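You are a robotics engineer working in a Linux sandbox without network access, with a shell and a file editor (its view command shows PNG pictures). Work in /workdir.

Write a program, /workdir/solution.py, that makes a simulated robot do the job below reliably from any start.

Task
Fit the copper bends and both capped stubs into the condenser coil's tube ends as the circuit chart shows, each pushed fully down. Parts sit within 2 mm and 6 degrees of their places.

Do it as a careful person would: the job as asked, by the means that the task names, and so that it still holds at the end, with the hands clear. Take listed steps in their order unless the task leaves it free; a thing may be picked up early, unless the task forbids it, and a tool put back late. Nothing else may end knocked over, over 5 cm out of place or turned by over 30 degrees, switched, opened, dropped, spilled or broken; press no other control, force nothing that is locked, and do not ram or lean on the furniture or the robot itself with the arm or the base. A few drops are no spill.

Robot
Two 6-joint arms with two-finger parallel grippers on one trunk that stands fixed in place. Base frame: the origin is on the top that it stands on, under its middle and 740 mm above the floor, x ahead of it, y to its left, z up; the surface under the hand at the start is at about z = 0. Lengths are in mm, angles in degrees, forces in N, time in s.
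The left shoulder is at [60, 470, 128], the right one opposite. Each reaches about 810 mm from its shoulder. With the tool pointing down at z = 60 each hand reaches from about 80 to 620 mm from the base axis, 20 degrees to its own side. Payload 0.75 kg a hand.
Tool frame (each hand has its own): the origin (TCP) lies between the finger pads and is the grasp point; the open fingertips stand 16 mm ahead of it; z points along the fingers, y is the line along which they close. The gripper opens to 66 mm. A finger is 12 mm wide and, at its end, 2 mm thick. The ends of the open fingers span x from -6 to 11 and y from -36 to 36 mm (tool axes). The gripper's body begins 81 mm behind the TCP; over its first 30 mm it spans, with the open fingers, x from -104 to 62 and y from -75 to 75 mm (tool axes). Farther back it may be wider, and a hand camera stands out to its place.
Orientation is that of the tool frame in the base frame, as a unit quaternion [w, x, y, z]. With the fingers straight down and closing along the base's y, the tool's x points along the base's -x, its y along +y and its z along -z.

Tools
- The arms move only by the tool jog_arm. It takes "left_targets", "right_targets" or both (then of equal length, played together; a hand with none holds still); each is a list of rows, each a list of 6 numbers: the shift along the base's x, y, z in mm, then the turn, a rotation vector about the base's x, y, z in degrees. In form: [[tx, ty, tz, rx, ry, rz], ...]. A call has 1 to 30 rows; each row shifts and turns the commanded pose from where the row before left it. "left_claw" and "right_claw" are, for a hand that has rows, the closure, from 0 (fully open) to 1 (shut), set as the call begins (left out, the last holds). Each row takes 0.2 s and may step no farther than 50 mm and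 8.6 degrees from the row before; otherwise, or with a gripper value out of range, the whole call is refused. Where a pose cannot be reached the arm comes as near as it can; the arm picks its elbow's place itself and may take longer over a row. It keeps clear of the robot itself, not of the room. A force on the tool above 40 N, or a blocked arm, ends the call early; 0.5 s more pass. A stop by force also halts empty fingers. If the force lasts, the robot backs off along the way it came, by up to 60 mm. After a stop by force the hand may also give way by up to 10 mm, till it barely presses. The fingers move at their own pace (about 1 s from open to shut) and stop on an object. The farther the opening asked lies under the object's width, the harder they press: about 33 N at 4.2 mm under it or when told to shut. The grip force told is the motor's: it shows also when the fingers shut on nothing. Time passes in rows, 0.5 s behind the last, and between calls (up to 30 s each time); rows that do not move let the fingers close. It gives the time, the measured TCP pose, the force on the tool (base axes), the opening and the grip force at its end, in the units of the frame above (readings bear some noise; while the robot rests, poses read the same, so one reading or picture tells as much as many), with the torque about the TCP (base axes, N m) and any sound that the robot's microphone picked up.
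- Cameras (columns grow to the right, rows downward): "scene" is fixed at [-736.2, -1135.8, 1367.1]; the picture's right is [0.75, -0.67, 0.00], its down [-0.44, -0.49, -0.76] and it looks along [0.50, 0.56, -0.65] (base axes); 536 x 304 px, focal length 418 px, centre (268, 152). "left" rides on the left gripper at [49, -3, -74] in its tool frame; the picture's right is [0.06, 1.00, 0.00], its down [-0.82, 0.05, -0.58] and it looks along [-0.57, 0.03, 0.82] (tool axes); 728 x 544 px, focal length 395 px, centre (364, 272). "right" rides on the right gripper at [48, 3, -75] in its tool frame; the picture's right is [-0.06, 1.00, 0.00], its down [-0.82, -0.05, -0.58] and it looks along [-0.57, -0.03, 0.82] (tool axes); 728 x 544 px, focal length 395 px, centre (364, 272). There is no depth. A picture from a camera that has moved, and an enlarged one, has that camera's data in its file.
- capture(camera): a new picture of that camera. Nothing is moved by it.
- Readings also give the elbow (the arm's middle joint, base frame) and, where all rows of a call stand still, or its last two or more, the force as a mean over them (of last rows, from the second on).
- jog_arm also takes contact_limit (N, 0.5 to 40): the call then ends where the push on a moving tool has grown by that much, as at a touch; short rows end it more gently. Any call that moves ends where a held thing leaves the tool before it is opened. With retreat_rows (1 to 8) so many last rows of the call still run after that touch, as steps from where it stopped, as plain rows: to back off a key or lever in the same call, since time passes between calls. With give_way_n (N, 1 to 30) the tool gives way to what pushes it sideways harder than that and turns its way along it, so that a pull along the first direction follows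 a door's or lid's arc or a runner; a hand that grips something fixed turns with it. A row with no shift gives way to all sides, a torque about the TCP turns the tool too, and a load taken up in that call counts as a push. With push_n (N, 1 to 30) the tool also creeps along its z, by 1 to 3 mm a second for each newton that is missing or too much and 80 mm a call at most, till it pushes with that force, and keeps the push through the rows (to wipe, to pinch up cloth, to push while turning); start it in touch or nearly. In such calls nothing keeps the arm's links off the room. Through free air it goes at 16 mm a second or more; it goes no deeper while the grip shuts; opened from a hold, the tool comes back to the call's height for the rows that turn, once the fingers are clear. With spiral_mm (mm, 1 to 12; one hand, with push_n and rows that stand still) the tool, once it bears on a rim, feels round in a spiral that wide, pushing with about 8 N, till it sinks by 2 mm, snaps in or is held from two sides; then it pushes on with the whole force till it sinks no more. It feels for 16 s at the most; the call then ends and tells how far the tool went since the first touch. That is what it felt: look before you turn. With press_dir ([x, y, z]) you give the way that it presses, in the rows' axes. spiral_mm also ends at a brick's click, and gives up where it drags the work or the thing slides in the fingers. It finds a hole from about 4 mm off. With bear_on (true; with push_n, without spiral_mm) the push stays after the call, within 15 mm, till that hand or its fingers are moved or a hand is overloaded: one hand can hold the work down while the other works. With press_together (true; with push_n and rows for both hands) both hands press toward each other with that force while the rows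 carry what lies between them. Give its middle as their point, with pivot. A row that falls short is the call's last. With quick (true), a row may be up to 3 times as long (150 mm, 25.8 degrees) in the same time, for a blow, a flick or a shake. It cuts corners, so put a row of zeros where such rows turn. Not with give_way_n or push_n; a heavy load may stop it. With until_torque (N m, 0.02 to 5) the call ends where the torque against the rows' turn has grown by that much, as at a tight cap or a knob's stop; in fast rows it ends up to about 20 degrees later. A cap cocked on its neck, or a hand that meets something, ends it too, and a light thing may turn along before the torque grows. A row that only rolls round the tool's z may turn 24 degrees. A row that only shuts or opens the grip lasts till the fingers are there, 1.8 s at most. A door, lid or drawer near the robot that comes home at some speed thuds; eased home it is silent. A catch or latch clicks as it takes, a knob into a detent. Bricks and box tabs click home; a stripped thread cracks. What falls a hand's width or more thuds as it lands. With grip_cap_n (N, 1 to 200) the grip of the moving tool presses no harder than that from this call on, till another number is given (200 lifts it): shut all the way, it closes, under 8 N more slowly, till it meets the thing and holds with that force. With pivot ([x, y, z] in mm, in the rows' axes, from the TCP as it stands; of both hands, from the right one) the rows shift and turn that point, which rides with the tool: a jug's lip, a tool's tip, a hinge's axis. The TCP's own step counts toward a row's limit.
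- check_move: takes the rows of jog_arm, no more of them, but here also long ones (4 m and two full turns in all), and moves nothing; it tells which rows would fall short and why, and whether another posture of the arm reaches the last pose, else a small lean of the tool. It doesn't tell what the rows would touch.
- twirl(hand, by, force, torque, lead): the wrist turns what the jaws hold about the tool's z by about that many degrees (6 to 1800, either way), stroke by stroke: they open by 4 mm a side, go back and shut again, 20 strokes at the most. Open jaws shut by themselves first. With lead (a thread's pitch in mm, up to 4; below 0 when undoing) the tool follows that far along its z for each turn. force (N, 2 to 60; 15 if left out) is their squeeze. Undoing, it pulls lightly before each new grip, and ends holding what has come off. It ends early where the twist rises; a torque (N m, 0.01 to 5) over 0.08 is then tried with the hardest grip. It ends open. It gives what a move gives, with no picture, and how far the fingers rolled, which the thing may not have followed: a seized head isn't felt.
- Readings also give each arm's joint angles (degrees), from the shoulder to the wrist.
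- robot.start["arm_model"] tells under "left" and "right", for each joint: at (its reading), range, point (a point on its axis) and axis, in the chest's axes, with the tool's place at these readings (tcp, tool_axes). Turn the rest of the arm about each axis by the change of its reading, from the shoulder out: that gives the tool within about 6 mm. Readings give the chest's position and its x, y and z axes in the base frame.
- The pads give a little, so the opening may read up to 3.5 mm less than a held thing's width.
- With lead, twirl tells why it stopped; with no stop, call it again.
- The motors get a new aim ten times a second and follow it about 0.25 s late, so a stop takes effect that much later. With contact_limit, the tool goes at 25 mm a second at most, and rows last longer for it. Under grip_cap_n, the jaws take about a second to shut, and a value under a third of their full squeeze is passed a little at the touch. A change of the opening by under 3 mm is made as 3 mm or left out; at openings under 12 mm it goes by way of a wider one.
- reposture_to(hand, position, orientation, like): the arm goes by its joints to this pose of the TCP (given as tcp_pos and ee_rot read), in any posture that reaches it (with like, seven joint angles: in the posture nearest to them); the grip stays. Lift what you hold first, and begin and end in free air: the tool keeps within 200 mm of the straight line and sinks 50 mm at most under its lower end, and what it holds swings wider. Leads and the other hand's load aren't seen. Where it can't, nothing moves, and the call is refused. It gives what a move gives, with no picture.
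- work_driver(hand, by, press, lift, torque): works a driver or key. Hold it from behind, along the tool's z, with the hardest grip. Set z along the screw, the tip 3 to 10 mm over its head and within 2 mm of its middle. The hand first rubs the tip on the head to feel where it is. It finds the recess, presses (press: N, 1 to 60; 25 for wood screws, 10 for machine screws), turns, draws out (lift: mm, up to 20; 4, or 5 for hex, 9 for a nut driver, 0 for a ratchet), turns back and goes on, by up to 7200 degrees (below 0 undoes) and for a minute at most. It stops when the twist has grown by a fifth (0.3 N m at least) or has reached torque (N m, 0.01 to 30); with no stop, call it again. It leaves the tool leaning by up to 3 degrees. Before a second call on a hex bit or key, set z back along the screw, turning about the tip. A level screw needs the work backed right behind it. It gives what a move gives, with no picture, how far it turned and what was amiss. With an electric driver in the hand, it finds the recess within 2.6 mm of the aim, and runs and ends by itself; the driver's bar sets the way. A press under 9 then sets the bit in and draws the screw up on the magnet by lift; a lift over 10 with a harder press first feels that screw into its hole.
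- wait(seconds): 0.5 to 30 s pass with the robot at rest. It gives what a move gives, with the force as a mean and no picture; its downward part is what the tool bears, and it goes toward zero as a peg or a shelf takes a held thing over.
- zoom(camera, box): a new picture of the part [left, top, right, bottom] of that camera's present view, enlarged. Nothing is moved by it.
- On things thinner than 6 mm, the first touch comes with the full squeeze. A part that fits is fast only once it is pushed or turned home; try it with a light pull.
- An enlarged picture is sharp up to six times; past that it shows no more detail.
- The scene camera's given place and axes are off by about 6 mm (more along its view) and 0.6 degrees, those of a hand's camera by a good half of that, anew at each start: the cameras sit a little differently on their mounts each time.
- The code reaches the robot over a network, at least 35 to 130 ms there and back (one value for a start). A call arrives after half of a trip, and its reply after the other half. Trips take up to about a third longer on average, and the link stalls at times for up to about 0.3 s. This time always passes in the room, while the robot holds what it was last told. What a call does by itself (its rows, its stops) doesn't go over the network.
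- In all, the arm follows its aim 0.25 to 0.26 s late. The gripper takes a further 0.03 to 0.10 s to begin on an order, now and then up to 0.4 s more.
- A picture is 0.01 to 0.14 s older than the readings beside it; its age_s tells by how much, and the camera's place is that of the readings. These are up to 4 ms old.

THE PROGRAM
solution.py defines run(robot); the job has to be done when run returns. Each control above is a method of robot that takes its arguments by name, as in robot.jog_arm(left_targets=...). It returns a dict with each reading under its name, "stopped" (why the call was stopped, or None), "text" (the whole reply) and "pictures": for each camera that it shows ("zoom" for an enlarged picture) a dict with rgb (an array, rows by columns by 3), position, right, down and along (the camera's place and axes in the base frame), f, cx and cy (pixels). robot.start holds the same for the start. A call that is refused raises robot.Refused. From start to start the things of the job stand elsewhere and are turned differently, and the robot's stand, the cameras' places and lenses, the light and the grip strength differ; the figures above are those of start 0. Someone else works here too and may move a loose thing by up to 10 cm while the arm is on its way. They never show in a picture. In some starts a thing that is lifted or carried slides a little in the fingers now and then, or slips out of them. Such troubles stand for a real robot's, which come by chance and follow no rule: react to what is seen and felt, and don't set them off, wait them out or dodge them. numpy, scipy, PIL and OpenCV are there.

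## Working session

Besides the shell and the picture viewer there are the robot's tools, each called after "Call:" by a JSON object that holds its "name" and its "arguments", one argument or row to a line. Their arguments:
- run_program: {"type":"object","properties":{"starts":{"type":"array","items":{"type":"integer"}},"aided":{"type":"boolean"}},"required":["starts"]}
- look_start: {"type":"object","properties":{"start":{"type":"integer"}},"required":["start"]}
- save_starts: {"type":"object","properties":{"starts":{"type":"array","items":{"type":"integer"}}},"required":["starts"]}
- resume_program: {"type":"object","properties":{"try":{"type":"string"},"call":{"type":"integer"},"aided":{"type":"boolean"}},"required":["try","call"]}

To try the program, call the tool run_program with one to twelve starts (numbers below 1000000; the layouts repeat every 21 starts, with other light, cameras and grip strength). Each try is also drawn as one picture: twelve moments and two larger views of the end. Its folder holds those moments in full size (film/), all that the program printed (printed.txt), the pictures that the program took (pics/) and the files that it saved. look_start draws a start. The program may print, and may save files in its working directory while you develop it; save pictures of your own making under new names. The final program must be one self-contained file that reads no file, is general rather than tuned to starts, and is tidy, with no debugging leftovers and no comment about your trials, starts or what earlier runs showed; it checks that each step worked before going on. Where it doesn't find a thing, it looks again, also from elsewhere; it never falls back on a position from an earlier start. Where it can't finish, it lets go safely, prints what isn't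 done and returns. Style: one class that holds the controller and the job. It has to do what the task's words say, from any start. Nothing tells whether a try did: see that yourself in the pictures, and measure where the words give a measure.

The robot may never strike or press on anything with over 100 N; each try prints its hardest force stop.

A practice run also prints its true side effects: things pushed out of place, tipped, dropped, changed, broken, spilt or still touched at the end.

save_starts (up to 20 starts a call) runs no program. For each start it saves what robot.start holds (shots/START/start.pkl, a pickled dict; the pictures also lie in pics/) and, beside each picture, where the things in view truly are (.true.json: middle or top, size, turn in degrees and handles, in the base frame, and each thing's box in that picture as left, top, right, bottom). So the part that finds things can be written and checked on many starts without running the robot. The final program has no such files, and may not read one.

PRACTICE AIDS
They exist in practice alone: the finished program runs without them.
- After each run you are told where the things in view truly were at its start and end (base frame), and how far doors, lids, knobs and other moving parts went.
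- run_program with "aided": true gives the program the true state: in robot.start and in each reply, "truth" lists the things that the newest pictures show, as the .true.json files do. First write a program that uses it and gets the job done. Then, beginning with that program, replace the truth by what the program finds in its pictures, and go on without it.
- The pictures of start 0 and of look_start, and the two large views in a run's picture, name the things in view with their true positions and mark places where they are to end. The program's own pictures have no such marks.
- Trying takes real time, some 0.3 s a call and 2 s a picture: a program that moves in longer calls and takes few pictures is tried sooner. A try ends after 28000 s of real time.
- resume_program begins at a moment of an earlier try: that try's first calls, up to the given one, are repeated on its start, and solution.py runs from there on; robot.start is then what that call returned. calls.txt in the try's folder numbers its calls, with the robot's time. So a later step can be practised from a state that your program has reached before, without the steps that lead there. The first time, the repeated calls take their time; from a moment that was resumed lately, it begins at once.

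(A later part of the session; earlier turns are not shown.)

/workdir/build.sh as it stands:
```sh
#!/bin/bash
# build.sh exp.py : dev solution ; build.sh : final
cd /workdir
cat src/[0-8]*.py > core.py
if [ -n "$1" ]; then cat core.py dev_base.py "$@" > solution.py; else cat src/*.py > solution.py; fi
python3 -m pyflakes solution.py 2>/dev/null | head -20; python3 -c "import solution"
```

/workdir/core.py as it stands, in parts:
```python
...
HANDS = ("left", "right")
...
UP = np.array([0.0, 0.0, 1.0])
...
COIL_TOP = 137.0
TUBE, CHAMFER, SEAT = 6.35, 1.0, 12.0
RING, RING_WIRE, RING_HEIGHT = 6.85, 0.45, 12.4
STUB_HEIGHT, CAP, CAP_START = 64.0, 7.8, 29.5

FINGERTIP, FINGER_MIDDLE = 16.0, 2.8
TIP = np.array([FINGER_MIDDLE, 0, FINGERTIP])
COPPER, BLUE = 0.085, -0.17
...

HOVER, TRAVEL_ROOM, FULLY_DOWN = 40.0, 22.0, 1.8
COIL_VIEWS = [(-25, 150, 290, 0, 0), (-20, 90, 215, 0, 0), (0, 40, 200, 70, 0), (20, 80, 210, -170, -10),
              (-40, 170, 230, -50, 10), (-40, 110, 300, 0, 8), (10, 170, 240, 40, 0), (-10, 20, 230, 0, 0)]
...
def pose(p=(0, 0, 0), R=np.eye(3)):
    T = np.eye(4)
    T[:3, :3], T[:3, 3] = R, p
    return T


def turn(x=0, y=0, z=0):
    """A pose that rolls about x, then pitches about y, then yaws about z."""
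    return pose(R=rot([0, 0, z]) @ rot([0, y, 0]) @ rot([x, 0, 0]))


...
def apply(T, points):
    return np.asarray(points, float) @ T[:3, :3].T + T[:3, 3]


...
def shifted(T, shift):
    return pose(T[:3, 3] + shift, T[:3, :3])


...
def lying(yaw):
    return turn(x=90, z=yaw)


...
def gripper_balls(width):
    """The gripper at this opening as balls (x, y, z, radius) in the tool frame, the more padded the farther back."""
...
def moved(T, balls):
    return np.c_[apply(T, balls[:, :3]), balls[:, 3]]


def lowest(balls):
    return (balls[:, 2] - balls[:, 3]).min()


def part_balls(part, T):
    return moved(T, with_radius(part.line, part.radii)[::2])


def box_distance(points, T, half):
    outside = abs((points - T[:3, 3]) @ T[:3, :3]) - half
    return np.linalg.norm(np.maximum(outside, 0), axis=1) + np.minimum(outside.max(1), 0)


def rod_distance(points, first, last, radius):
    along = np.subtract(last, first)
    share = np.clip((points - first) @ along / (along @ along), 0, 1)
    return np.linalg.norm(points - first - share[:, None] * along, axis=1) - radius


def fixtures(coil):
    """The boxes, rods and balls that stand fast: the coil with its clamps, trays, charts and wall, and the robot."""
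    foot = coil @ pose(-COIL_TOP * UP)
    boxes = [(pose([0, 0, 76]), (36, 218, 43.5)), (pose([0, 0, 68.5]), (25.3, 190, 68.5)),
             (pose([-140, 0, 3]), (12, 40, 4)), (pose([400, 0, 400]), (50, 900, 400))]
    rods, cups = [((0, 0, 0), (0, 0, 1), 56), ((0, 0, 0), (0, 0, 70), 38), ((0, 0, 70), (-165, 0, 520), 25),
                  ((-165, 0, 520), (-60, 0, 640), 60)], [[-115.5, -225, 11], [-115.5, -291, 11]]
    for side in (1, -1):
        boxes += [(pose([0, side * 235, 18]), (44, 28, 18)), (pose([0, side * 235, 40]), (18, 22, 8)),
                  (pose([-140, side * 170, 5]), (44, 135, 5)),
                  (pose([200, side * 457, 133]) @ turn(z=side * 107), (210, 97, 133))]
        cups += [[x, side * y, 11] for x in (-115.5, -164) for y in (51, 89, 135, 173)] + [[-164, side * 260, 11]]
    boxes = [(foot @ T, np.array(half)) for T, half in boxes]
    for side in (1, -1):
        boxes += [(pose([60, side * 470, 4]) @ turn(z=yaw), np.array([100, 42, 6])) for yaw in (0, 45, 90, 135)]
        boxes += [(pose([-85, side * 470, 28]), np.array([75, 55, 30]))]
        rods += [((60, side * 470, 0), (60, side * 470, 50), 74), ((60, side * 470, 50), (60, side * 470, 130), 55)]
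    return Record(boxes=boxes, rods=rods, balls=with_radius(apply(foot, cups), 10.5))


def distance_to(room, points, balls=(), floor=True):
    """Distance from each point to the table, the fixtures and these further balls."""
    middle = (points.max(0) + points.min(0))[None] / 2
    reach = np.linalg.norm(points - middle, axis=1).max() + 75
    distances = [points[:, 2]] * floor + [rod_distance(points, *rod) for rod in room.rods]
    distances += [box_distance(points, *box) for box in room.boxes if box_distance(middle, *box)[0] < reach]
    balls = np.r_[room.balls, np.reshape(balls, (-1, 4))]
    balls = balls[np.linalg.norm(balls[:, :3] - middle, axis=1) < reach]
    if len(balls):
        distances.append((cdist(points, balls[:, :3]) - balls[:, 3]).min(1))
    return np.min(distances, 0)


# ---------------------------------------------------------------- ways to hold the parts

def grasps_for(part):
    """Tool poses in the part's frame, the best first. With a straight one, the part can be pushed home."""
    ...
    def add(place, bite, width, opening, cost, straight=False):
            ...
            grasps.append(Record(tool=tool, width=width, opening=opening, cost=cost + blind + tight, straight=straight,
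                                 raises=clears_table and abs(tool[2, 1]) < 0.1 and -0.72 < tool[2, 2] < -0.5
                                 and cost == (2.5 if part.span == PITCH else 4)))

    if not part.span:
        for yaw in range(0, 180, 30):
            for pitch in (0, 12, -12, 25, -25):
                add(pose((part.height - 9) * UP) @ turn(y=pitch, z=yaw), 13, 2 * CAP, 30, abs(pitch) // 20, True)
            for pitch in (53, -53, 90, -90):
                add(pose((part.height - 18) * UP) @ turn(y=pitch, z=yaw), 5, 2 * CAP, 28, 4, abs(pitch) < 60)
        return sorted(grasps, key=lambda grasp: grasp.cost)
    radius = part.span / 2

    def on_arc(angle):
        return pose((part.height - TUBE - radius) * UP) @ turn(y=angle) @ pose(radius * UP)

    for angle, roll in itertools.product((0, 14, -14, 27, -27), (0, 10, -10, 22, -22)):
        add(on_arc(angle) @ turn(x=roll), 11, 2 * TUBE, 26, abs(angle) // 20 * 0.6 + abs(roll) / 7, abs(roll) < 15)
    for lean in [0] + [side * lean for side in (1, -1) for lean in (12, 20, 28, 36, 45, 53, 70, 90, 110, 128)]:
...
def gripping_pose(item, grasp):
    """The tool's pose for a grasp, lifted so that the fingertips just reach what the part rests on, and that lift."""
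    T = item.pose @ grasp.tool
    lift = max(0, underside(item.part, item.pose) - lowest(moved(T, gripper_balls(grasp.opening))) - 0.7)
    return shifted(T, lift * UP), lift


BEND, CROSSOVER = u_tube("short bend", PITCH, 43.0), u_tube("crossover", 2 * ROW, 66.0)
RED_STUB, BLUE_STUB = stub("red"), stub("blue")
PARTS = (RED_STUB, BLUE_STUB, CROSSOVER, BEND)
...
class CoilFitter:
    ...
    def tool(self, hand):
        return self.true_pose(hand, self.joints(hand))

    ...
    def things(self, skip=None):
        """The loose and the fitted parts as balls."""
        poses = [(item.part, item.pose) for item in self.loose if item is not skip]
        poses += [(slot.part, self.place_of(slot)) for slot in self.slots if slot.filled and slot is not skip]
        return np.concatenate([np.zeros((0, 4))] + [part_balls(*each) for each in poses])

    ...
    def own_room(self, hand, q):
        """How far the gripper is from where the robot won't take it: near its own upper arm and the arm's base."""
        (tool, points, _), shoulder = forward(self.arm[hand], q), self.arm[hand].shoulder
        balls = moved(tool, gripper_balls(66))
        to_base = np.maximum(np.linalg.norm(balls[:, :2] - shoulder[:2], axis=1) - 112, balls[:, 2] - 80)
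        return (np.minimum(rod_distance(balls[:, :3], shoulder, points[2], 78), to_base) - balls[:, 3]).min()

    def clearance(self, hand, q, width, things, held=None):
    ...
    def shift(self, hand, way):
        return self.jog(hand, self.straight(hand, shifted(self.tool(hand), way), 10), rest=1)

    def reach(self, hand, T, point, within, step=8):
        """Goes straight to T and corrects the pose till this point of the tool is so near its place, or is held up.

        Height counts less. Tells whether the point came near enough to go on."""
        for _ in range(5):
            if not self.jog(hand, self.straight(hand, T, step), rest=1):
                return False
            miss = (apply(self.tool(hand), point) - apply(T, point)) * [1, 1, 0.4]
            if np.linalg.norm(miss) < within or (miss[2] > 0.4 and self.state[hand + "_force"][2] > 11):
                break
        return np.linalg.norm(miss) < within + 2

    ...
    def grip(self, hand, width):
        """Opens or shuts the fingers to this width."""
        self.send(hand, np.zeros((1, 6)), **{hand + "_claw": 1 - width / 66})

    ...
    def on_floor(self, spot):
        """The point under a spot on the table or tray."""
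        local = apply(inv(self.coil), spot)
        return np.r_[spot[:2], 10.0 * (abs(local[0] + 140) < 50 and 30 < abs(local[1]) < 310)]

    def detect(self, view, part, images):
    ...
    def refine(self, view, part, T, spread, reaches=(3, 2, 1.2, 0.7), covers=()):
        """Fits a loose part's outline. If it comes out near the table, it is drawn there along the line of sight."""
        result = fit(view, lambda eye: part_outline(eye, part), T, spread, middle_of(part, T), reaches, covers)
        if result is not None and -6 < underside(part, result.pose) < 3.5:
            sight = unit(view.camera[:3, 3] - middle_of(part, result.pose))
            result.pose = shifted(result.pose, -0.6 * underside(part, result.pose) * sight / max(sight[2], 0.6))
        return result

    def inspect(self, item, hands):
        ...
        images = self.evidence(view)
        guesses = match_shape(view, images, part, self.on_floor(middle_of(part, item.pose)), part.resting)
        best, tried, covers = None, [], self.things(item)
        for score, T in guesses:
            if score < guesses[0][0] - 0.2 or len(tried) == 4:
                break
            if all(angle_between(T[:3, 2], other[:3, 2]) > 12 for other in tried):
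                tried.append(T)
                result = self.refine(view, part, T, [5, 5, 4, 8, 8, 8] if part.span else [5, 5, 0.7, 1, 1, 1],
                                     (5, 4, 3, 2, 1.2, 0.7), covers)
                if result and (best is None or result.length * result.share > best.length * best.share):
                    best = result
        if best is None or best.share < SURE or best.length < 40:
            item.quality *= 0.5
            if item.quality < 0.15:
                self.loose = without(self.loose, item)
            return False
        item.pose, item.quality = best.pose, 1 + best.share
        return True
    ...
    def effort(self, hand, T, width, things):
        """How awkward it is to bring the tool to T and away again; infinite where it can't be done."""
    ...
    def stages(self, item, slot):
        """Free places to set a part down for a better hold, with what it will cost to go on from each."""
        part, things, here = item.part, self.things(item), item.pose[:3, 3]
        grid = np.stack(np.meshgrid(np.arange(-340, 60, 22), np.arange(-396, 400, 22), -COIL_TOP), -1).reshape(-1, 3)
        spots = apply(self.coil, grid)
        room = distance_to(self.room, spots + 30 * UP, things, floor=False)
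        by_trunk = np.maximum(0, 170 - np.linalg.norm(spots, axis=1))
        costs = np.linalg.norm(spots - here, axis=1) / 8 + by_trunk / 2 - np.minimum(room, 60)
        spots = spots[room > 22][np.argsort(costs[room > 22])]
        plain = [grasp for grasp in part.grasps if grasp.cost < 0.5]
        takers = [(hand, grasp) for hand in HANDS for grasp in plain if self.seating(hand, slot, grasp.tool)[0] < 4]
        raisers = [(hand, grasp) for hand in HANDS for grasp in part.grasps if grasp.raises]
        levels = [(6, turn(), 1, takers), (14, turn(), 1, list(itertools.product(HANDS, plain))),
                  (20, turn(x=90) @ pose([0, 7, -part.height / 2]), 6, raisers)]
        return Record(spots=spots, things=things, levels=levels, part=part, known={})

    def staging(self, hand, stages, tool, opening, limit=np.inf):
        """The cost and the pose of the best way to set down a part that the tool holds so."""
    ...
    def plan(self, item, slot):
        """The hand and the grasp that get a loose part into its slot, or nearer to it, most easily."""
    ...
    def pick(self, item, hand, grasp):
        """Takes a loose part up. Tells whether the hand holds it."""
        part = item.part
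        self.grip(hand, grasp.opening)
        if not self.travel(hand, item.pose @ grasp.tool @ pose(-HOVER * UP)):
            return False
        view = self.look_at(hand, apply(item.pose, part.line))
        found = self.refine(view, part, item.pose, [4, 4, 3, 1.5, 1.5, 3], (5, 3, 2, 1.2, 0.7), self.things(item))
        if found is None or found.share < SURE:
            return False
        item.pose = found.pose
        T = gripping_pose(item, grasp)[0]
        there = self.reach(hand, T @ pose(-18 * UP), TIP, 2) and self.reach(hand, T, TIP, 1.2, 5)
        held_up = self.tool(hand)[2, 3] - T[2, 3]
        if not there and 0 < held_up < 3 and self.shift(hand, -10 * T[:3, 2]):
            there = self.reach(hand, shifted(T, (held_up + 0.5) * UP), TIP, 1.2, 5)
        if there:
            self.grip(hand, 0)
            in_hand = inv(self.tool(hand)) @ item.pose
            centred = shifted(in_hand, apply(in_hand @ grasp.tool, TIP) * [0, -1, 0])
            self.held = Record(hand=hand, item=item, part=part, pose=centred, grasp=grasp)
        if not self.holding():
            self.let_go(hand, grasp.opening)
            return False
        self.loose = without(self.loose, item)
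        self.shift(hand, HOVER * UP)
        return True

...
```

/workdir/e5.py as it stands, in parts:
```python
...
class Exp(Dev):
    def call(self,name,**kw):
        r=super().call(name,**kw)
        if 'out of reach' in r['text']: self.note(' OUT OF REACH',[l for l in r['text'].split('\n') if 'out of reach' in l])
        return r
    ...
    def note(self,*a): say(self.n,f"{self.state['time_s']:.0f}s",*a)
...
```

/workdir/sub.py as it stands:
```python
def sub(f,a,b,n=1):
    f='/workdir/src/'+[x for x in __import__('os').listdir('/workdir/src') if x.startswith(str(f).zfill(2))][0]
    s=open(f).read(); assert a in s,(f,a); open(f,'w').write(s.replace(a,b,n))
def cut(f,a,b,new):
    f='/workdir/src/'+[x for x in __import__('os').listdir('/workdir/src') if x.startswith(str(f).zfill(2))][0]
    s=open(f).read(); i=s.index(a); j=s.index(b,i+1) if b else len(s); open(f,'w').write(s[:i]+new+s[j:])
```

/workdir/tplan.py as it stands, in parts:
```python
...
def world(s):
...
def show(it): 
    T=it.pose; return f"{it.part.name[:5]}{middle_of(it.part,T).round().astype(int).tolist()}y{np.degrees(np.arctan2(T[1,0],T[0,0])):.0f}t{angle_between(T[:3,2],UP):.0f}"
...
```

```bash
cd /workdir && cat > tmp/p2.py <<'E'
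from sub import *
sub(0,'''FINGERTIP, FINGER_MIDDLE = 16.0, 2.8
''','''TRAY_TOP, CUP_TOP, CUP = 10.0, 20.0, 10.6

MAST = (0, 0, 70), (-165, 0, 520)
FINGERTIP, FINGER_MIDDLE = 16.0, 2.8
''')
sub(0,'''STUB_HEIGHT, CAP, CAP_START = 64.0, 7.8, 29.5

''','''STUB_HEIGHT, CAP, CAP_START = 64.0, 7.8, 29.5
''')
sub(0,'''HOVER, TRAVEL_ROOM, FULLY_DOWN = 40.0, 22.0, 1.8
''','''HOVER, TRAVEL_ROOM, FULLY_DOWN, TOUCH = 40.0, 22.0, 1.8, 11.0
''')
cut(30,'def fixtures(coil):','# ---------------------------------------------------------------- ways to hold','''def fixtures(coil):
    """The boxes, rods and cups that stand fast: the coil with its clamps, trays, charts and wall, and the robot."""
    foot = coil @ pose(-COIL_TOP * UP)
    boxes = [(pose([0, 0, 76]), (36, 218, 43.5)), (pose([0, 0, 68.5]), (25.3, 190, 68.5)),
             (pose([-140, 0, 3]), (12, 40, 4)), (pose([400, 0, 400]), (50, 900, 400))]
    rods = [((0, 0, 0), (0, 0, 1), 56), ((0, 0, 0), MAST[0], 38), (*MAST, 25), (MAST[1], (-60, 0, 640), 60)]
    cups = [[-115.5, -225, 0], [-115.5, -291, 0]]
    for side in (1, -1):
        boxes += [(pose([0, side * 235, 18]), (44, 28, 18)), (pose([0, side * 235, 40]), (18, 22, 8)),
                  (pose([-140, side * 170, TRAY_TOP / 2]), (44, 135, TRAY_TOP / 2)),
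                  (pose([200, side * 457, 133]) @ turn(z=side * 107), (210, 97, 133))]
        cups += [[x, side * y, 0] for x in (-115.5, -164) for y in (51, 89, 135, 173)] + [[-164, side * 260, 0]]
    boxes = [(foot @ T, np.array(half)) for T, half in boxes]
    for side in (1, -1):
        boxes += [(pose([60, side * 470, 4]) @ turn(z=yaw), np.array([100, 42, 6])) for yaw in (0, 45, 90, 135)]
        boxes += [(pose([-85, side * 470, 28]), np.array([75, 55, 30]))]
        rods += [((60, side * 470, 0), (60, side * 470, 50), 74), ((60, side * 470, 50), (60, side * 470, 130), 55)]
    return Record(boxes=boxes, rods=rods, cups=apply(foot, cups)[:, :2])


def distance_to(room, points, balls=(), floor=True):
    """Distance from each point to the table, the fixtures and these further balls."""
    middle = (points.max(0) + points.min(0))[None] / 2
    reach = np.linalg.norm(points - middle, axis=1).max() + 75
    beside, above = cdist(points[:, :2], room.cups).min(1) - CUP, points[:, 2] - CUP_TOP
    distances = [np.where((beside > 0) & (above > 0), np.hypot(beside, above), np.maximum(beside, above))]
    distances += [points[:, 2]] * floor + [rod_distance(points, *rod) for rod in room.rods]
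    distances += [box_distance(points, *box) for box in room.boxes if box_distance(middle, *box)[0] < reach]
    balls = np.reshape(balls, (-1, 4))
    balls = balls[np.linalg.norm(balls[:, :3] - middle, axis=1) < reach]
    if len(balls):
        distances.append((cdist(points, balls[:, :3]) - balls[:, 3]).min(1))
    return np.min(distances, 0)


''')
sub(30,'''            for pitch in (53, -53, 90, -90):
                add(pose((part.height - 18) * UP) @ turn(y=pitch, z=yaw), 5, 2 * CAP, 28, 4, abs(pitch) < 60)
''','''            for pitch in (53, -53):
                add(pose((part.height - 18) * UP) @ turn(y=pitch, z=yaw), 6, 2 * CAP, 28, 4, True)
            for (z, width), side, pitch in itertools.product(((7, TUBE), (21, TUBE), (37, CAP), (55, CAP)), (1, -1),
                                                             (55, 72, 90, 108, 125)):
                add(pose(z * UP) @ turn(y=side * pitch, z=yaw), 5, 2 * width, 2 * width + 10,
                    4.2 + abs(z - 30) / 20 + abs(pitch - 90) / 30)
''')
sub(40,'''        """How far the gripper is from where the robot won't take it: near its own upper arm and the arm's base."""
''','''        """How far the arm is from where the robot won't take it: near its upper arm, its base or the mast."""
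''')
sub(40,'''        return (np.minimum(rod_distance(balls[:, :3], shoulder, points[2], 78), to_base) - balls[:, 3]).min()
''','''        to_arm = np.minimum(rod_distance(balls[:, :3], shoulder, points[2], 78), to_base) - balls[:, 3]
        return min(to_arm.min(), rod_distance(np.linspace(points[2], points[3], 12), *MAST, 80).min())
''')
sub(40,'''            if np.linalg.norm(miss) < within or (miss[2] > 0.4 and self.state[hand + "_force"][2] > 11):
''','''            if np.linalg.norm(miss) < within or self.touching(hand):
''')
sub(40,'''    def reach(self, hand, T, point, within, step=8):
''','''    def touching(self, hand):
        return self.state[hand + "_force"][2] > TOUCH

    def reach(self, hand, T, point, within, step=8):
''')
sub(50,'''        return np.r_[spot[:2], 10.0 * (abs(local[0] + 140) < 50 and 30 < abs(local[1]) < 310)]
''','''        return np.r_[spot[:2], TRAY_TOP * (abs(local[0] + 140) < 50 and 30 < abs(local[1]) < 310)]
''')
sub(50,'''                result = self.refine(view, part, T, [5, 5, 4, 8, 8, 8] if part.span else [5, 5, 0.7, 1, 1, 1],
                                     (5, 4, 3, 2, 1.2, 0.7), covers)
''','''                spread = [5, 5, 4, 8, 8, 8] if part.span or T[2, 2] < 0.5 else [5, 5, 0.7, 1, 1, 1]
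                result = self.refine(view, part, T, spread, (5, 4, 3, 2, 1.2, 0.7), covers)
''')
sub(70,'''        held_up = self.tool(hand)[2, 3] - T[2, 3]
        if not there and 0 < held_up < 3 and self.shift(hand, -10 * T[:3, 2]):
            there = self.reach(hand, shifted(T, (held_up + 0.5) * UP), TIP, 1.2, 5)
        if there:
''','''        held_up = self.tool(hand)[2, 3] - T[2, 3]
        if self.touching(hand) or not there:
            there = (-2 < held_up < 3 and self.shift(hand, -10 * T[:3, 2])
                     and self.reach(hand, shifted(T, (held_up + 0.7) * UP), TIP, 1.2, 5))
        if there:
''')
E
PYTHONPATH=. python3 tmp/p2.py; ./build.sh; cat > t30.py <<'E'
from tplan import *
import sys
rng=np.random.default_rng(int(sys.argv[1])); kind={'b':BEND,'c':CROSSOVER,'s':RED_STUB,'u':BLUE_STUB}[sys.argv[2]]; N=int(sys.argv[3]); near=len(sys.argv)>4
me=world(2); slot=[s for s in me.slots if s.part is kind][-1]
for s in me.slots[:8]: s.filled=s is not slot
n=0; out=[]
while n<N:
    side=1 if kind is BLUE_STUB else -1
    c=np.array([rng.uniform(40,240),side*rng.uniform(150,350) if near else rng.uniform(-400,400),0]); T=shifted(lying(rng.uniform(0,360))@pose(-kind.height/2*UP),c)
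    for z in np.arange(6.4,32,.5):
        P=shifted(T,z*UP); b=part_balls(kind,P); d=(distance_to(me.room,b[:,:3])-b[:,3]).min()
        if d>-.3: break
    else: continue
    n+=1; it=Record(part=kind,pose=P,quality=1,failures=0); me.loose=[it]; s=show(it); t=time.time()
    for k in range(5):
        cost,p=me.plan(it,slot)
        if p is None: s+=' NONE'; break
        s+=f" | {p.hand[0]} c{cost:.0f} g{p.grasp.cost:.1f} {'D' if p.direct else 'S'}"
        if p.direct: break
        it.pose=me.staging(p.hand,me.stages(it,slot),p.grasp.tool,p.grasp.opening)[1]; s+=show(it)[5:]
    print(s,round(time.time()-t),flush=True)
E
(python3 t30.py 1 s 24 near > tmp/a.txt &  python3 t30.py 2 u 24 > tmp/b.txt; wait); cat tmp/a.txt tmp/b.txt
```

```text
Still running in the background as job /tmp/bash_jobs.1000/5e5bbf778480 (pid 14324).
```

```bash
cd /workdir && cat tmp/a.txt tmp/b.txt
```

```text
red s[142, -340, 8]y52t90 | r c32 g4.7 S[27, -308, 11]y120t90 | r c4 g4.0 D 3
red s[206, -232, 8]y-162t90 | r c32 g4.7 S[225, -352, 11]y30t90 | r c6 g5.5 D 5
red s[46, -301, 8]y-166t90 | r c5 g4.0 D 0
red s[106, -308, 18]y109t90 | r c10 g5.5 D 0
red s[131, -177, 26]y145t90 | r c15 g5.1 S[27, -198, 32]y90t0 | r c0 g0.0 D 79
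red s[81, -202, 16]y-90t90 | r c4 g4.0 D 0
red s[96, -247, 18]y-7t90 | r c29 g4.7 S[27, -220, 11]y30t90 | r c6 g5.5 D 72
red s[232, -295, 8]y-165t90 NONE 83
red s[95, -182, 18]y-11t90 | r c30 g4.7 S[27, -176, 11]y30t90 | r c6 g5.5 D 75
red s[143, -173, 25]y-136t90 | r c15 g5.1 S[27, -176, 32]y90t0 | r c0 g0.0 D 72
red s[195, -273, 18]y-30t90 | r c29 g4.7 S[247, -330, 11]y0t90 | r c4 g4.0 D 64
red s[48, -256, 8]y165t90 | r c5 g4.0 D 0
red s[52, -278, 8]y-53t90 NONE 86
blue [92, -161, 24]y-67t90 | r c5 g4.0 D 0
blue [58, 80, 11]y-98t90 NONE 128
blue [78, -356, 8]y99t90 NONE 0
blue [171, 50, 28]y54t90 NONE 123
blue [127, 135, 28]y152t90 | l c13 g5.1 S[27, 176, 32]y90t0 | l c0 g0.0 D 72
blue [167, 374, 8]y-114t90 | l c32 g4.7 S[203, 374, 11]y0t90 | l c4 g4.0 D 69
blue [118, -250, 28]y125t90 NONE 87
blue [142, 313, 17]y-81t90 | l c32 g5.3 S[225, 352, 11]y60t90 | l c5 g4.0 D 83
```

```bash
cd /workdir && kill -- -$(cat /tmp/bash_jobs.1000/5e5bbf778480/pid); cat > t31.py <<'E'
from tplan import *
import cProfile,pstats
me=world(2); kind=RED_STUB; slot=me.slots[-1]
for s in me.slots[:8]: s.filled=True
print(len(kind.grasps),sum(g.raises for g in kind.grasps))
for c,yaw in (((232,-295,8),-165),((52,-278,8),-53),((171,50,28),54),((118,-250,28),125),((58,80,11),-98)):
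    it=Record(part=kind,pose=shifted(lying(yaw)@pose(-32*UP),c),quality=1,failures=0); me.loose=[it]; things=me.things(it); opts=[]
    for g,h in itertools.product(kind.grasps,HANDS):
        T,lift=gripping_pose(it,g)
        if T[2,2]<-.5 and lift<3:
            e=me.effort(h,T,g.opening,things)
            if e<np.inf: opts.append((g.cost+e+lift,h,g))
    opts.sort(key=lambda o:o[0]); print(c,len(opts),[(round(o[0],1),o[1][0],round(o[2].cost,1),o[2].tool[:3,2].round(1).tolist()) for o in opts[:4]])
    st=me.stages(it,slot); print([len(l[3]) for l in st.levels],len(st.spots))
    for o in opts[:4]:
        t=time.time(); r=me.staging(o[1],st,o[2].tool,o[2].opening)[0]; print('  ',r,round(time.time()-t,1),[round(-lowest(moved(st.levels[2][1]@turn(z=y)@o[2].tool,gripper_balls(o[2].opening))),1) for y in (0,180)],[round(-lowest(moved(o[2].tool,gripper_balls(o[2].opening))),1)])
E
timeout 500 python3 t31.py
```

```text
564 24
(232, -295, 8) 28 [(np.float64(4.6), 'r', np.float64(4.6), [-0.0, -1.0, -0.0]), (np.float64(4.6), 'r', np.float64(4.6), [-0.0, -1.0, -0.0]), (np.float64(5.2), 'r', np.float64(5.1), [-0.0, -1.0, 0.3]), (np.float64(5.2), 'r', np.float64(5.1), [-0.0, -1.0, 0.3])]
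[12, 24, 48] 352
   inf 54.1 [np.float64(-1.9), np.float64(246.5)] [np.float64(104.0)]
   inf 4.9 [np.float64(-1.9), np.float64(246.5)] [np.float64(44.6)]
   inf 2.1 [np.float64(-0.6), np.float64(237.0)] [np.float64(68.0)]
   inf 0.5 [np.float64(-0.6), np.float64(235.3)] [np.float64(123.7)]
(52, -278, 8) 31 [(np.float64(4.6), 'r', np.float64(4.6), [-0.0, -1.0, -0.0]), (np.float64(4.6), 'r', np.float64(4.6), [-0.0, -1.0, -0.0]), (np.float64(4.6), 'r', np.float64(4.6), [-0.0, -1.0, -0.0]), (np.float64(4.6), 'r', np.float64(4.6), [-0.0, -1.0, -0.0])]
[12, 24, 48] 352
   inf 58.7 [np.float64(-1.9), np.float64(246.5)] [np.float64(88.0)]
   inf 5.3 [np.float64(-1.9), np.float64(246.5)] [np.float64(28.6)]
   inf 0.9 [np.float64(-1.9), np.float64(246.5)] [np.float64(104.0)]
   inf 0.7 [np.float64(-1.9), np.float64(246.5)] [np.float64(44.6)]
(171, 50, 28) 40 [(np.float64(5.3), 'r', np.float64(4.6), [-0.0, -1.0, -0.0]), (np.float64(5.4), 'l', np.float64(4.6), [-0.0, -1.0, -0.0]), (np.float64(5.5), 'l', np.float64(4.6), [-0.0, -1.0, -0.0]), (np.float64(5.5), 'r', np.float64(4.6), [-0.0, -1.0, -0.0])]
[12, 24, 48] 352
   inf 59.1 [np.float64(-1.9), np.float64(246.5)] [np.float64(88.0)]
   inf 47.1 [np.float64(-1.9), np.float64(246.5)] [np.float64(88.0)]
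   inf 0.9 [np.float64(-1.9), np.float64(246.5)] [np.float64(104.0)]
   inf 0.8 [np.float64(-1.9), np.float64(246.5)] [np.float64(104.0)]
(118, -250, 28) 38 [(np.float64(5.4), 'r', np.float64(4.6), [-0.0, -1.0, -0.0]), (np.float64(5.4), 'r', np.float64(4.6), [-0.0, -1.0, -0.0]), (np.float64(5.4), 'r', np.float64(5.4), [-0.0, -1.0, -0.0]), (np.float64(5.5), 'r', np.float64(4.6), [-0.0, -1.0, -0.0])]
[12, 24, 48] 352
   inf 61.2 [np.float64(-1.9), np.float64(246.5)] [np.float64(28.6)]
   inf 3.5 [np.float64(-1.9), np.float64(246.5)] [np.float64(88.0)]
   inf 1.0 [np.float64(-1.9), np.float64(246.5)] [np.float64(10.6)]
   inf 0.8 [np.float64(-1.9), np.float64(246.5)] [np.float64(104.0)]
(58, 80, 11) 32 [(np.float64(4.6), 'l', np.float64(4.6), [-0.0, -1.0, -0.0]), (np.float64(4.8), 'l', np.float64(4.6), [-0.0, -1.0, -0.0]), (np.float64(4.9), 'r', np.float64(4.6), [-0.0, -1.0, -0.0]), (np.float64(5.1), 'r', np.float64(4.6), [-0.0, -1.0, -0.0])]
[12, 24, 48] 352
   inf 57.7 [np.float64(-1.9), np.float64(246.5)] [np.float64(104.0)]
   inf 5.3 [np.float64(-1.9), np.float64(246.5)] [np.float64(44.6)]
   inf 46.2 [np.float64(-1.9), np.float64(246.5)] [np.float64(104.0)]
   inf 4.1 [np.float64(-1.9), np.float64(246.5)] [np.float64(44.6)]
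```

```bash
cd /workdir && cat > tmp/p3.py <<'E'
from sub import *
sub(30,"turn(y=pitch, z=yaw), 6, 2 * CAP, 28, 4, True)","turn(y=pitch, z=yaw), 5, 2 * CAP, 28, 4, True)")
sub(60,"turn(x=90) @ pose([0, 7, -part.height / 2]), 6, raisers)]","lying(0) @ pose([0, part.radii.max() + 0.65, -part.height / 2]), 6, raisers)]")
sub(60,"""        raisers = [(hand, grasp) for hand in HANDS for grasp in part.grasps if grasp.raises]
""","""        raisers = [(hand, grasp) for hand in HANDS for grasp in part.grasps if grasp.raises and grasp.tool[1, 2] < -0.7]
""")
E
cat > t32.py <<'E'
from core import *
for p in PARTS:
    print(p.name,[ (g.tool[:3,2].round(2).tolist()) for g in p.grasps if g.raises])
E
PYTHONPATH=. python3 tmp/p3.py; ./build.sh; python3 t32.py;  (timeout 500 python3 t30.py 1 s 24 near > tmp/a.txt &  timeout 500 python3 t30.py 2 u 24 > tmp/b.txt; wait); cat tmp/a.txt tmp/b.txt
```

```text
red stub [[-0.8, 0.0, -0.6], [0.8, 0.0, -0.6], [-0.69, -0.4, -0.6], [0.69, 0.4, -0.6], [-0.4, -0.69, -0.6], [0.4, 0.69, -0.6], [-0.0, -0.8, -0.6], [0.0, 0.8, -0.6], [0.4, -0.69, -0.6], [-0.4, 0.69, -0.6], [0.69, -0.4, -0.6], [-0.69, 0.4, -0.6], [-0.8, 0.0, -0.6], [0.8, 0.0, -0.6], [-0.69, -0.4, -0.6], [0.69, 0.4, -0.6], [-0.4, -0.69, -0.6], [0.4, 0.69, -0.6], [-0.0, -0.8, -0.6], [0.0, 0.8, -0.6], [0.4, -0.69, -0.6], [-0.4, 0.69, -0.6], [0.69, -0.4, -0.6], [-0.69, 0.4, -0.6]]
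blue stub [[-0.8, 0.0, -0.6], [0.8, 0.0, -0.6], [-0.69, -0.4, -0.6], [0.69, 0.4, -0.6], [-0.4, -0.69, -0.6], [0.4, 0.69, -0.6], [-0.0, -0.8, -0.6], [0.0, 0.8, -0.6], [0.4, -0.69, -0.6], [-0.4, 0.69, -0.6], [0.69, -0.4, -0.6], [-0.69, 0.4, -0.6], [-0.8, 0.0, -0.6], [0.8, 0.0, -0.6], [-0.69, -0.4, -0.6], [0.69, 0.4, -0.6], [-0.4, -0.69, -0.6], [0.4, 0.69, -0.6], [-0.0, -0.8, -0.6], [0.0, 0.8, -0.6], [0.4, -0.69, -0.6], [-0.4, 0.69, -0.6], [0.69, -0.4, -0.6], [-0.69, 0.4, -0.6]]
crossover [[0.0, 0.71, -0.71], [-0.0, 0.71, -0.71], [0.0, 0.71, -0.71], [-0.0, 0.71, -0.71], [0.0, 0.8, -0.6], [0.0, 0.8, -0.6], [0.0, -0.71, -0.71], [-0.0, -0.71, -0.71], [0.0, -0.71, -0.71], [-0.0, -0.71, -0.71], [-0.0, -0.8, -0.6], [-0.0, -0.8, -0.6], [0.87, 0.0, -0.5], [-0.87, 0.0, -0.5]]
short bend [[0.0, 0.71, -0.71], [-0.0, 0.71, -0.71], [0.0, 0.8, -0.6], [0.0, -0.71, -0.71], [-0.0, -0.71, -0.71], [-0.0, -0.8, -0.6]]
red s[142, -340, 8]y52t90 | r c32 g4.7 S[27, -308, 11]y120t90 | r c4 g4.0 D 3
red s[206, -232, 8]y-162t90 | r c32 g4.7 S[225, -352, 11]y30t90 | r c6 g5.5 D 4
red s[46, -301, 8]y-166t90 | r c4 g4.0 D 0
red s[106, -308, 18]y109t90 | r c9 g5.5 D 0
red s[131, -177, 26]y145t90 | r c15 g5.1 S[27, -198, 32]y90t0 | r c0 g0.0 D 4
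red s[81, -202, 16]y-90t90 | r c4 g4.0 D 0
red s[96, -247, 18]y-7t90 | r c26 g4.7 S[27, -220, 8]y30t90 | r c6 g5.5 D 3
red s[232, -295, 8]y-165t90 | r c25 g4.7 S[247, -330, 8]y-120t90 | r c5 g4.0 D 4
red s[95, -182, 18]y-11t90 | r c27 g5.5 S[27, -176, 8]y30t90 | r c6 g5.5 D 4
red s[143, -173, 25]y-136t90 | r c12 g5.5 D 0
red s[195, -273, 18]y-30t90 | r c26 g5.2 S[247, -330, 8]y0t90 | r c4 g4.0 D 3
red s[48, -256, 8]y165t90 | r c5 g4.0 D 0
red s[52, -278, 8]y-53t90 | r c25 g4.5 S[27, -264, 8]y90t90 | r c4 g4.0 D 3
red s[159, -202, 18]y-58t90 | r c17 g6.6 S[247, -330, 32]y180t0 | r c0 g0.0 D 4
red s[142, -252, 28]y-89t90 | r c5 g4.0 D 0
red s[70, -314, 8]y-114t90 | r c4 g4.0 D 0
red s[197, -188, 18]y-71t90 | r c13 g5.8 S[269, -330, 32]y180t0 | r c0 g0.0 D 5
red s[78, -166, 16]y-52t90 | r c4 g4.0 D 0
red s[212, -325, 8]y170t90 | r c25 g4.7 S[225, -352, 8]y30t90 | r c6 g5.5 D 4
red s[95, -151, 26]y-128t90 | r c13 g5.1 S[27, -176, 32]y90t0 | r c0 g0.0 D 5
red s[184, -317, 8]y101t90 | r c12 g5.5 D 2
red s[83, -278, 26]y-70t90 | r c13 g5.1 S[27, -242, 32]y90t0 | r c0 g0.0 D 4
red s[45, -285, 8]y-29t90 | r c25 g4.5 S[27, -264, 8]y90t90 | r c4 g4.0 D 3
red s[205, -327, 14]y-122t90 | r c4 g4.0 D 0
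blue [92, -161, 24]y-67t90 | r c5 g4.0 D 0
blue [58, 80, 11]y-98t90 | l c25 g4.7 S[27, 176, 8]y30t90 | l c5 g4.0 D 3
blue [78, -356, 8]y99t90 NONE 0
blue [171, 50, 28]y54t90 | r c26 g4.5 S[27, -176, 8]y30t90 | r c8 g5.5 D 4
blue [127, 135, 28]y152t90 | l c11 g5.5 D 0
blue [167, 374, 8]y-114t90 | l c25 g4.7 S[225, 352, 8]y150t90 | l c6 g5.5 D 3
blue [118, -250, 28]y125t90 | r c26 g4.5 S[27, -264, 8]y90t90 | r c5 g4.0 D 3
blue [142, 313, 17]y-81t90 | l c27 g5.3 S[225, 352, 8]y150t90 | l c6 g5.5 D 4
blue [104, 339, 15]y170t90 | l c26 g5.2 S[27, 264, 8]y60t90 | l c5 g4.0 D 3
blue [179, -314, 26]y38t90 | r c6 g4.0 D 0
blue [80, 308, 16]y-115t90 | l c26 g5.2 S[27, 264, 8]y60t90 | l c5 g4.0 D 3
blue [210, 116, 8]y146t90 | l c33 g4.7 S[27, 176, 11]y120t90 | l c4 g4.0 D 3
blue [143, 75, 28]y-50t90 | r c12 g5.5 D 2
blue [128, 314, 16]y-139t90 | l c27 g6.0 S[225, 352, 8]y150t90 | l c6 g5.5 D 3
blue [206, -2, 8]y-111t90 | l c6 g4.0 D 0
blue [108, 18, 15]y78t90 | l c26 g5.3 S[27, 176, 8]y30t90 | l c5 g4.0 D 3
blue [60, -369, 18]y-107t90 NONE 0
blue [131, 318, 18]y-59t90 | l c8 g4.0 D 0
blue [193, -74, 26]y71t90 | l c26 g5.1 S[27, 176, 8]y30t90 | l c5 g4.0 D 4
blue [74, -255, 16]y-143t90 | r c5 g4.0 D 0
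blue [60, -40, 11]y176t90 | r c26 g5.2 S[27, -176, 8]y60t90 | r c5 g4.0 D 3
blue [164, 3, 15]y-23t90 | l c14 g5.1 S[27, 176, 32]y90t0 | l c0 g0.0 D 6
blue [190, 60, 28]y-138t90 | l c6 g4.0 D 0
blue [141, 372, 16]y82t90 | l c5 g4.0 D 0
```

```bash
cd /workdir && cat > e10.py <<'E'

_Exp=Exp
class Exp(_Exp):
    """lets each kind of part fall just after the lift, to try the recovery"""
    KEEP=[8,9,10]
    def read_chart(self):
        r=super().read_chart(); self.slots=[self.slots[k] for k in self.KEEP]; self.done=set()
        self.rng=np.random.default_rng(int(abs(self.robot.start['left_tcp_pos'][0])*10)); return r
    def pick(self,item,hand,grasp):
        r=super().pick(item,hand,grasp)
        if r and item.part.name not in self.done:
            self.done.add(item.part.name); self.shift(hand,np.r_[self.rng.normal(0,5,2),0])
            self.note('INJECT',show(self.held.part,self.tool(hand)@self.held.pose))
            self.grip(hand,self.held.grasp.width+6); self.grip(hand,0); self.call('wait',seconds=1.5)
        return r
E
./build.sh e5.py e10.py
```

```text
(no output)
```

Call:
{"name": "run_program", "arguments": {
  "starts": [2,5,6,9],
  "aided": true
}}

```text
start 2: the program ran to its end; ended at 530 s after 316 calls; force stops 0; side effects: none; picture: runs/017_start2/film.png
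truly, at the start (base frame, mm): short copper bend middle [216.0, 280.0, 22.0], turned 158.0 degrees; short copper bend middle [23.0, 292.0, 22.0], turned 147.0 degrees; short copper bend middle [209.0, 13.0, 22.0], turned -37.0 degrees; short copper bend middle [216.0, 201.0, 22.0], turned -116.0 degrees; short copper bend middle [126.0, 202.0, 32.0], turned -156.0 degrees; short copper bend middle [-36.0, -111.0, 22.0], turned -6.0 degrees; short copper bend middle [166.0, -388.0, 22.0], turned -40.0 degrees; short copper bend middle [104.0, -52.0, 32.0], turned -109.0 degrees; tall copper crossover middle [164.0, -258.0, 43.0], turned -90.0 degrees; blue outlet stub middle [116.0, 260.0, 42.0], turned -90.0 degrees; red inlet stub middle [116.0, -260.0, 42.0], turned -90.0 degrees; circuit chart middle [478.0, -455.0, 133.0], turned -106.0 degrees
truly, at the end (base frame, mm): short copper bend middle [216.0, 280.0, 22.0], turned 158.0 degrees; short copper bend middle [23.0, 292.0, 22.0], turned 147.0 degrees; short copper bend middle [209.0, 13.0, 22.0], turned -37.0 degrees; short copper bend middle [216.0, 201.0, 22.0], turned -116.0 degrees; short copper bend middle [126.0, 202.0, 32.0], turned -156.0 degrees; short copper bend middle [-36.0, -111.0, 22.0], turned -6.0 degrees; short copper bend middle [166.0, -388.0, 22.0], turned -40.0 degrees; short copper bend middle [104.0, -52.0, 32.0], turned -109.0 degrees; tall copper crossover middle [280.0, -19.0, 158.0], turned 60.0 degrees; blue outlet stub middle [264.0, 181.0, 157.0], turned -92.0 degrees; red inlet stub middle [296.0, -181.0, 157.0], turned 80.0 degrees; circuit chart middle [478.0, -455.0, 133.0], turned -106.0 degrees; leaflet middle [473.0, 472.0, 133.0], turned -70.0 degrees

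start 5: the program ran to its end; ended at 816 s after 599 calls; force stops 0; side effects: none; picture: runs/017_start5/film.png
truly, at the start (base frame, mm): short copper bend middle [194.0, 277.0, 27.0], turned 15.0 degrees; short copper bend middle [-25.0, 303.0, 22.0], turned 105.0 degrees; short copper bend middle [154.0, 353.0, 27.0], turned -109.0 degrees; short copper bend middle [41.0, -94.0, 22.0], turned 177.0 degrees; short copper bend middle [73.0, 245.0, 27.0], turned 179.0 degrees; short copper bend middle [225.0, 171.0, 22.0], turned 121.0 degrees; short copper bend middle [115.0, 201.0, 32.0], turned 30.0 degrees; short copper bend middle [55.0, -247.0, 22.0], turned -111.0 degrees; tall copper crossover middle [164.0, -208.0, 43.0], turned -90.0 degrees; blue outlet stub middle [116.0, 310.0, 42.0], turned -90.0 degrees; red inlet stub middle [116.0, -210.0, 42.0], turned -90.0 degrees; circuit chart middle [478.0, -405.0, 133.0], turned -106.0 degrees; leaflet middle [478.0, 505.0, 133.0], turned -74.0 degrees
truly, at the end (base frame, mm): short copper bend middle [194.0, 277.0, 27.0], turned 15.0 degrees; short copper bend middle [-25.0, 303.0, 22.0], turned 105.0 degrees; short copper bend middle [154.0, 353.0, 27.0], turned -109.0 degrees; short copper bend middle [41.0, -94.0, 22.0], turned 177.0 degrees; short copper bend middle [73.0, 245.0, 27.0], turned 179.0 degrees; short copper bend middle [225.0, 171.0, 22.0], turned 121.0 degrees; short copper bend middle [115.0, 201.0, 32.0], turned 30.0 degrees; short copper bend middle [55.0, -247.0, 22.0], turned -111.0 degrees; tall copper crossover middle [280.0, 31.0, 158.0], turned 60.0 degrees; blue outlet stub middle [120.0, 365.0, 14.0], turned 150.0 degrees; red inlet stub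 middle [109.0, -206.0, 42.0], turned -86.0 degrees; circuit chart middle [478.0, -405.0, 133.0], turned -106.0 degrees; leaflet middle [478.0, 505.0, 133.0], turned -74.0 degrees
Not done: the blue stub at front 1 isn't fitted.
Not done: the red stub at back 10 isn't fitted.

start 6: the program ran to its end; ended at 512 s after 287 calls; force stops 1, the hardest at 47 N; side effects: none; picture: runs/017_start6/film.png
truly, at the start (base frame, mm): short copper bend middle [194.0, 404.0, 22.0], turned -135.0 degrees; short copper bend middle [11.0, 223.0, 22.0], turned 122.0 degrees; short copper bend middle [174.0, 54.0, 6.0], turned -90.0 degrees; short copper bend middle [209.0, 57.0, 22.0], turned -95.0 degrees; short copper bend middle [92.0, -160.0, 27.0], turned -34.0 degrees; short copper bend middle [133.0, -338.0, 22.0], turned -32.0 degrees; short copper bend middle [226.0, -281.0, 22.0], turned -69.0 degrees; short copper bend middle [131.0, -88.0, 32.0], turned -105.0 degrees; tall copper crossover middle [164.0, -208.0, 43.0], turned -90.0 degrees; red inlet stub middle [116.0, -210.0, 42.0], turned -90.0 degrees; leaflet middle [472.0, 511.0, 133.0], turned -71.0 degrees; circuit chart middle [478.0, -405.0, 133.0], turned -106.0 degrees
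truly, at the end (base frame, mm): short copper bend middle [194.0, 404.0, 22.0], turned -135.0 degrees; short copper bend middle [11.0, 223.0, 22.0], turned 122.0 degrees; short copper bend middle [174.0, 54.0, 6.0], turned -90.0 degrees; short copper bend middle [209.0, 57.0, 22.0], turned -95.0 degrees; short copper bend middle [92.0, -159.0, 27.0], turned -33.0 degrees; short copper bend middle [133.0, -338.0, 22.0], turned -32.0 degrees; short copper bend middle [226.0, -281.0, 22.0], turned -69.0 degrees; short copper bend middle [131.0, -88.0, 32.0], turned -105.0 degrees; tall copper crossover middle [280.0, 31.0, 158.0], turned -120.0 degrees; blue outlet stub middle [263.0, 231.0, 157.0], turned 1.0 degrees; red inlet stub middle [296.0, -131.0, 157.0], turned -123.0 degrees; circuit chart middle [478.0, -405.0, 133.0], turned -106.0 degrees; leaflet middle [472.0, 511.0, 133.0], turned -71.0 degrees

start 9: the program ran to its end; ended at 527 s after 299 calls; force stops 0; side effects: none; picture: runs/017_start9/film.png
truly, at the start (base frame, mm): short copper bend middle [217.0, 176.0, 22.0], turned -41.0 degrees; short copper bend middle [231.0, 320.0, 22.0], turned 76.0 degrees; short copper bend middle [127.0, 181.0, 32.0], turned 154.0 degrees; short copper bend middle [131.0, 363.0, 22.0], turned 16.0 degrees; short copper bend middle [14.0, -256.0, 22.0], turned 14.0 degrees; short copper bend middle [212.0, 11.0, 22.0], turned -133.0 degrees; short copper bend middle [261.0, -372.0, 22.0], turned 41.0 degrees; short copper bend middle [-7.0, 97.0, 22.0], turned 108.0 degrees; tall copper crossover middle [164.0, -258.0, 43.0], turned -90.0 degrees; blue outlet stub middle [116.0, 260.0, 42.0], turned -90.0 degrees; red inlet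 stub middle [116.0, -260.0, 42.0], turned -90.0 degrees; leaflet middle [472.0, 460.0, 133.0], turned -72.0 degrees; circuit chart middle [478.0, -455.0, 133.0], turned -106.0 degrees
truly, at the end (base frame, mm): short copper bend middle [217.0, 176.0, 22.0], turned -41.0 degrees; short copper bend middle [231.0, 320.0, 22.0], turned 76.0 degrees; short copper bend middle [127.0, 181.0, 32.0], turned 156.0 degrees; short copper bend middle [131.0, 363.0, 22.0], turned 16.0 degrees; short copper bend middle [14.0, -256.0, 22.0], turned 14.0 degrees; short copper bend middle [212.0, 11.0, 22.0], turned -133.0 degrees; short copper bend middle [261.0, -372.0, 22.0], turned 41.0 degrees; short copper bend middle [-7.0, 97.0, 22.0], turned 108.0 degrees; tall copper crossover middle [280.0, -19.0, 158.0], turned -120.0 degrees; blue outlet stub middle [263.0, 181.0, 157.0], turned 93.0 degrees; red inlet stub middle [296.0, -181.0, 157.0], turned -7.0 degrees; leaflet middle [472.0, 460.0, 133.0], turned -72.0 degrees; circuit chart middle [478.0, -455.0, 133.0], turned -106.0 degrees
```

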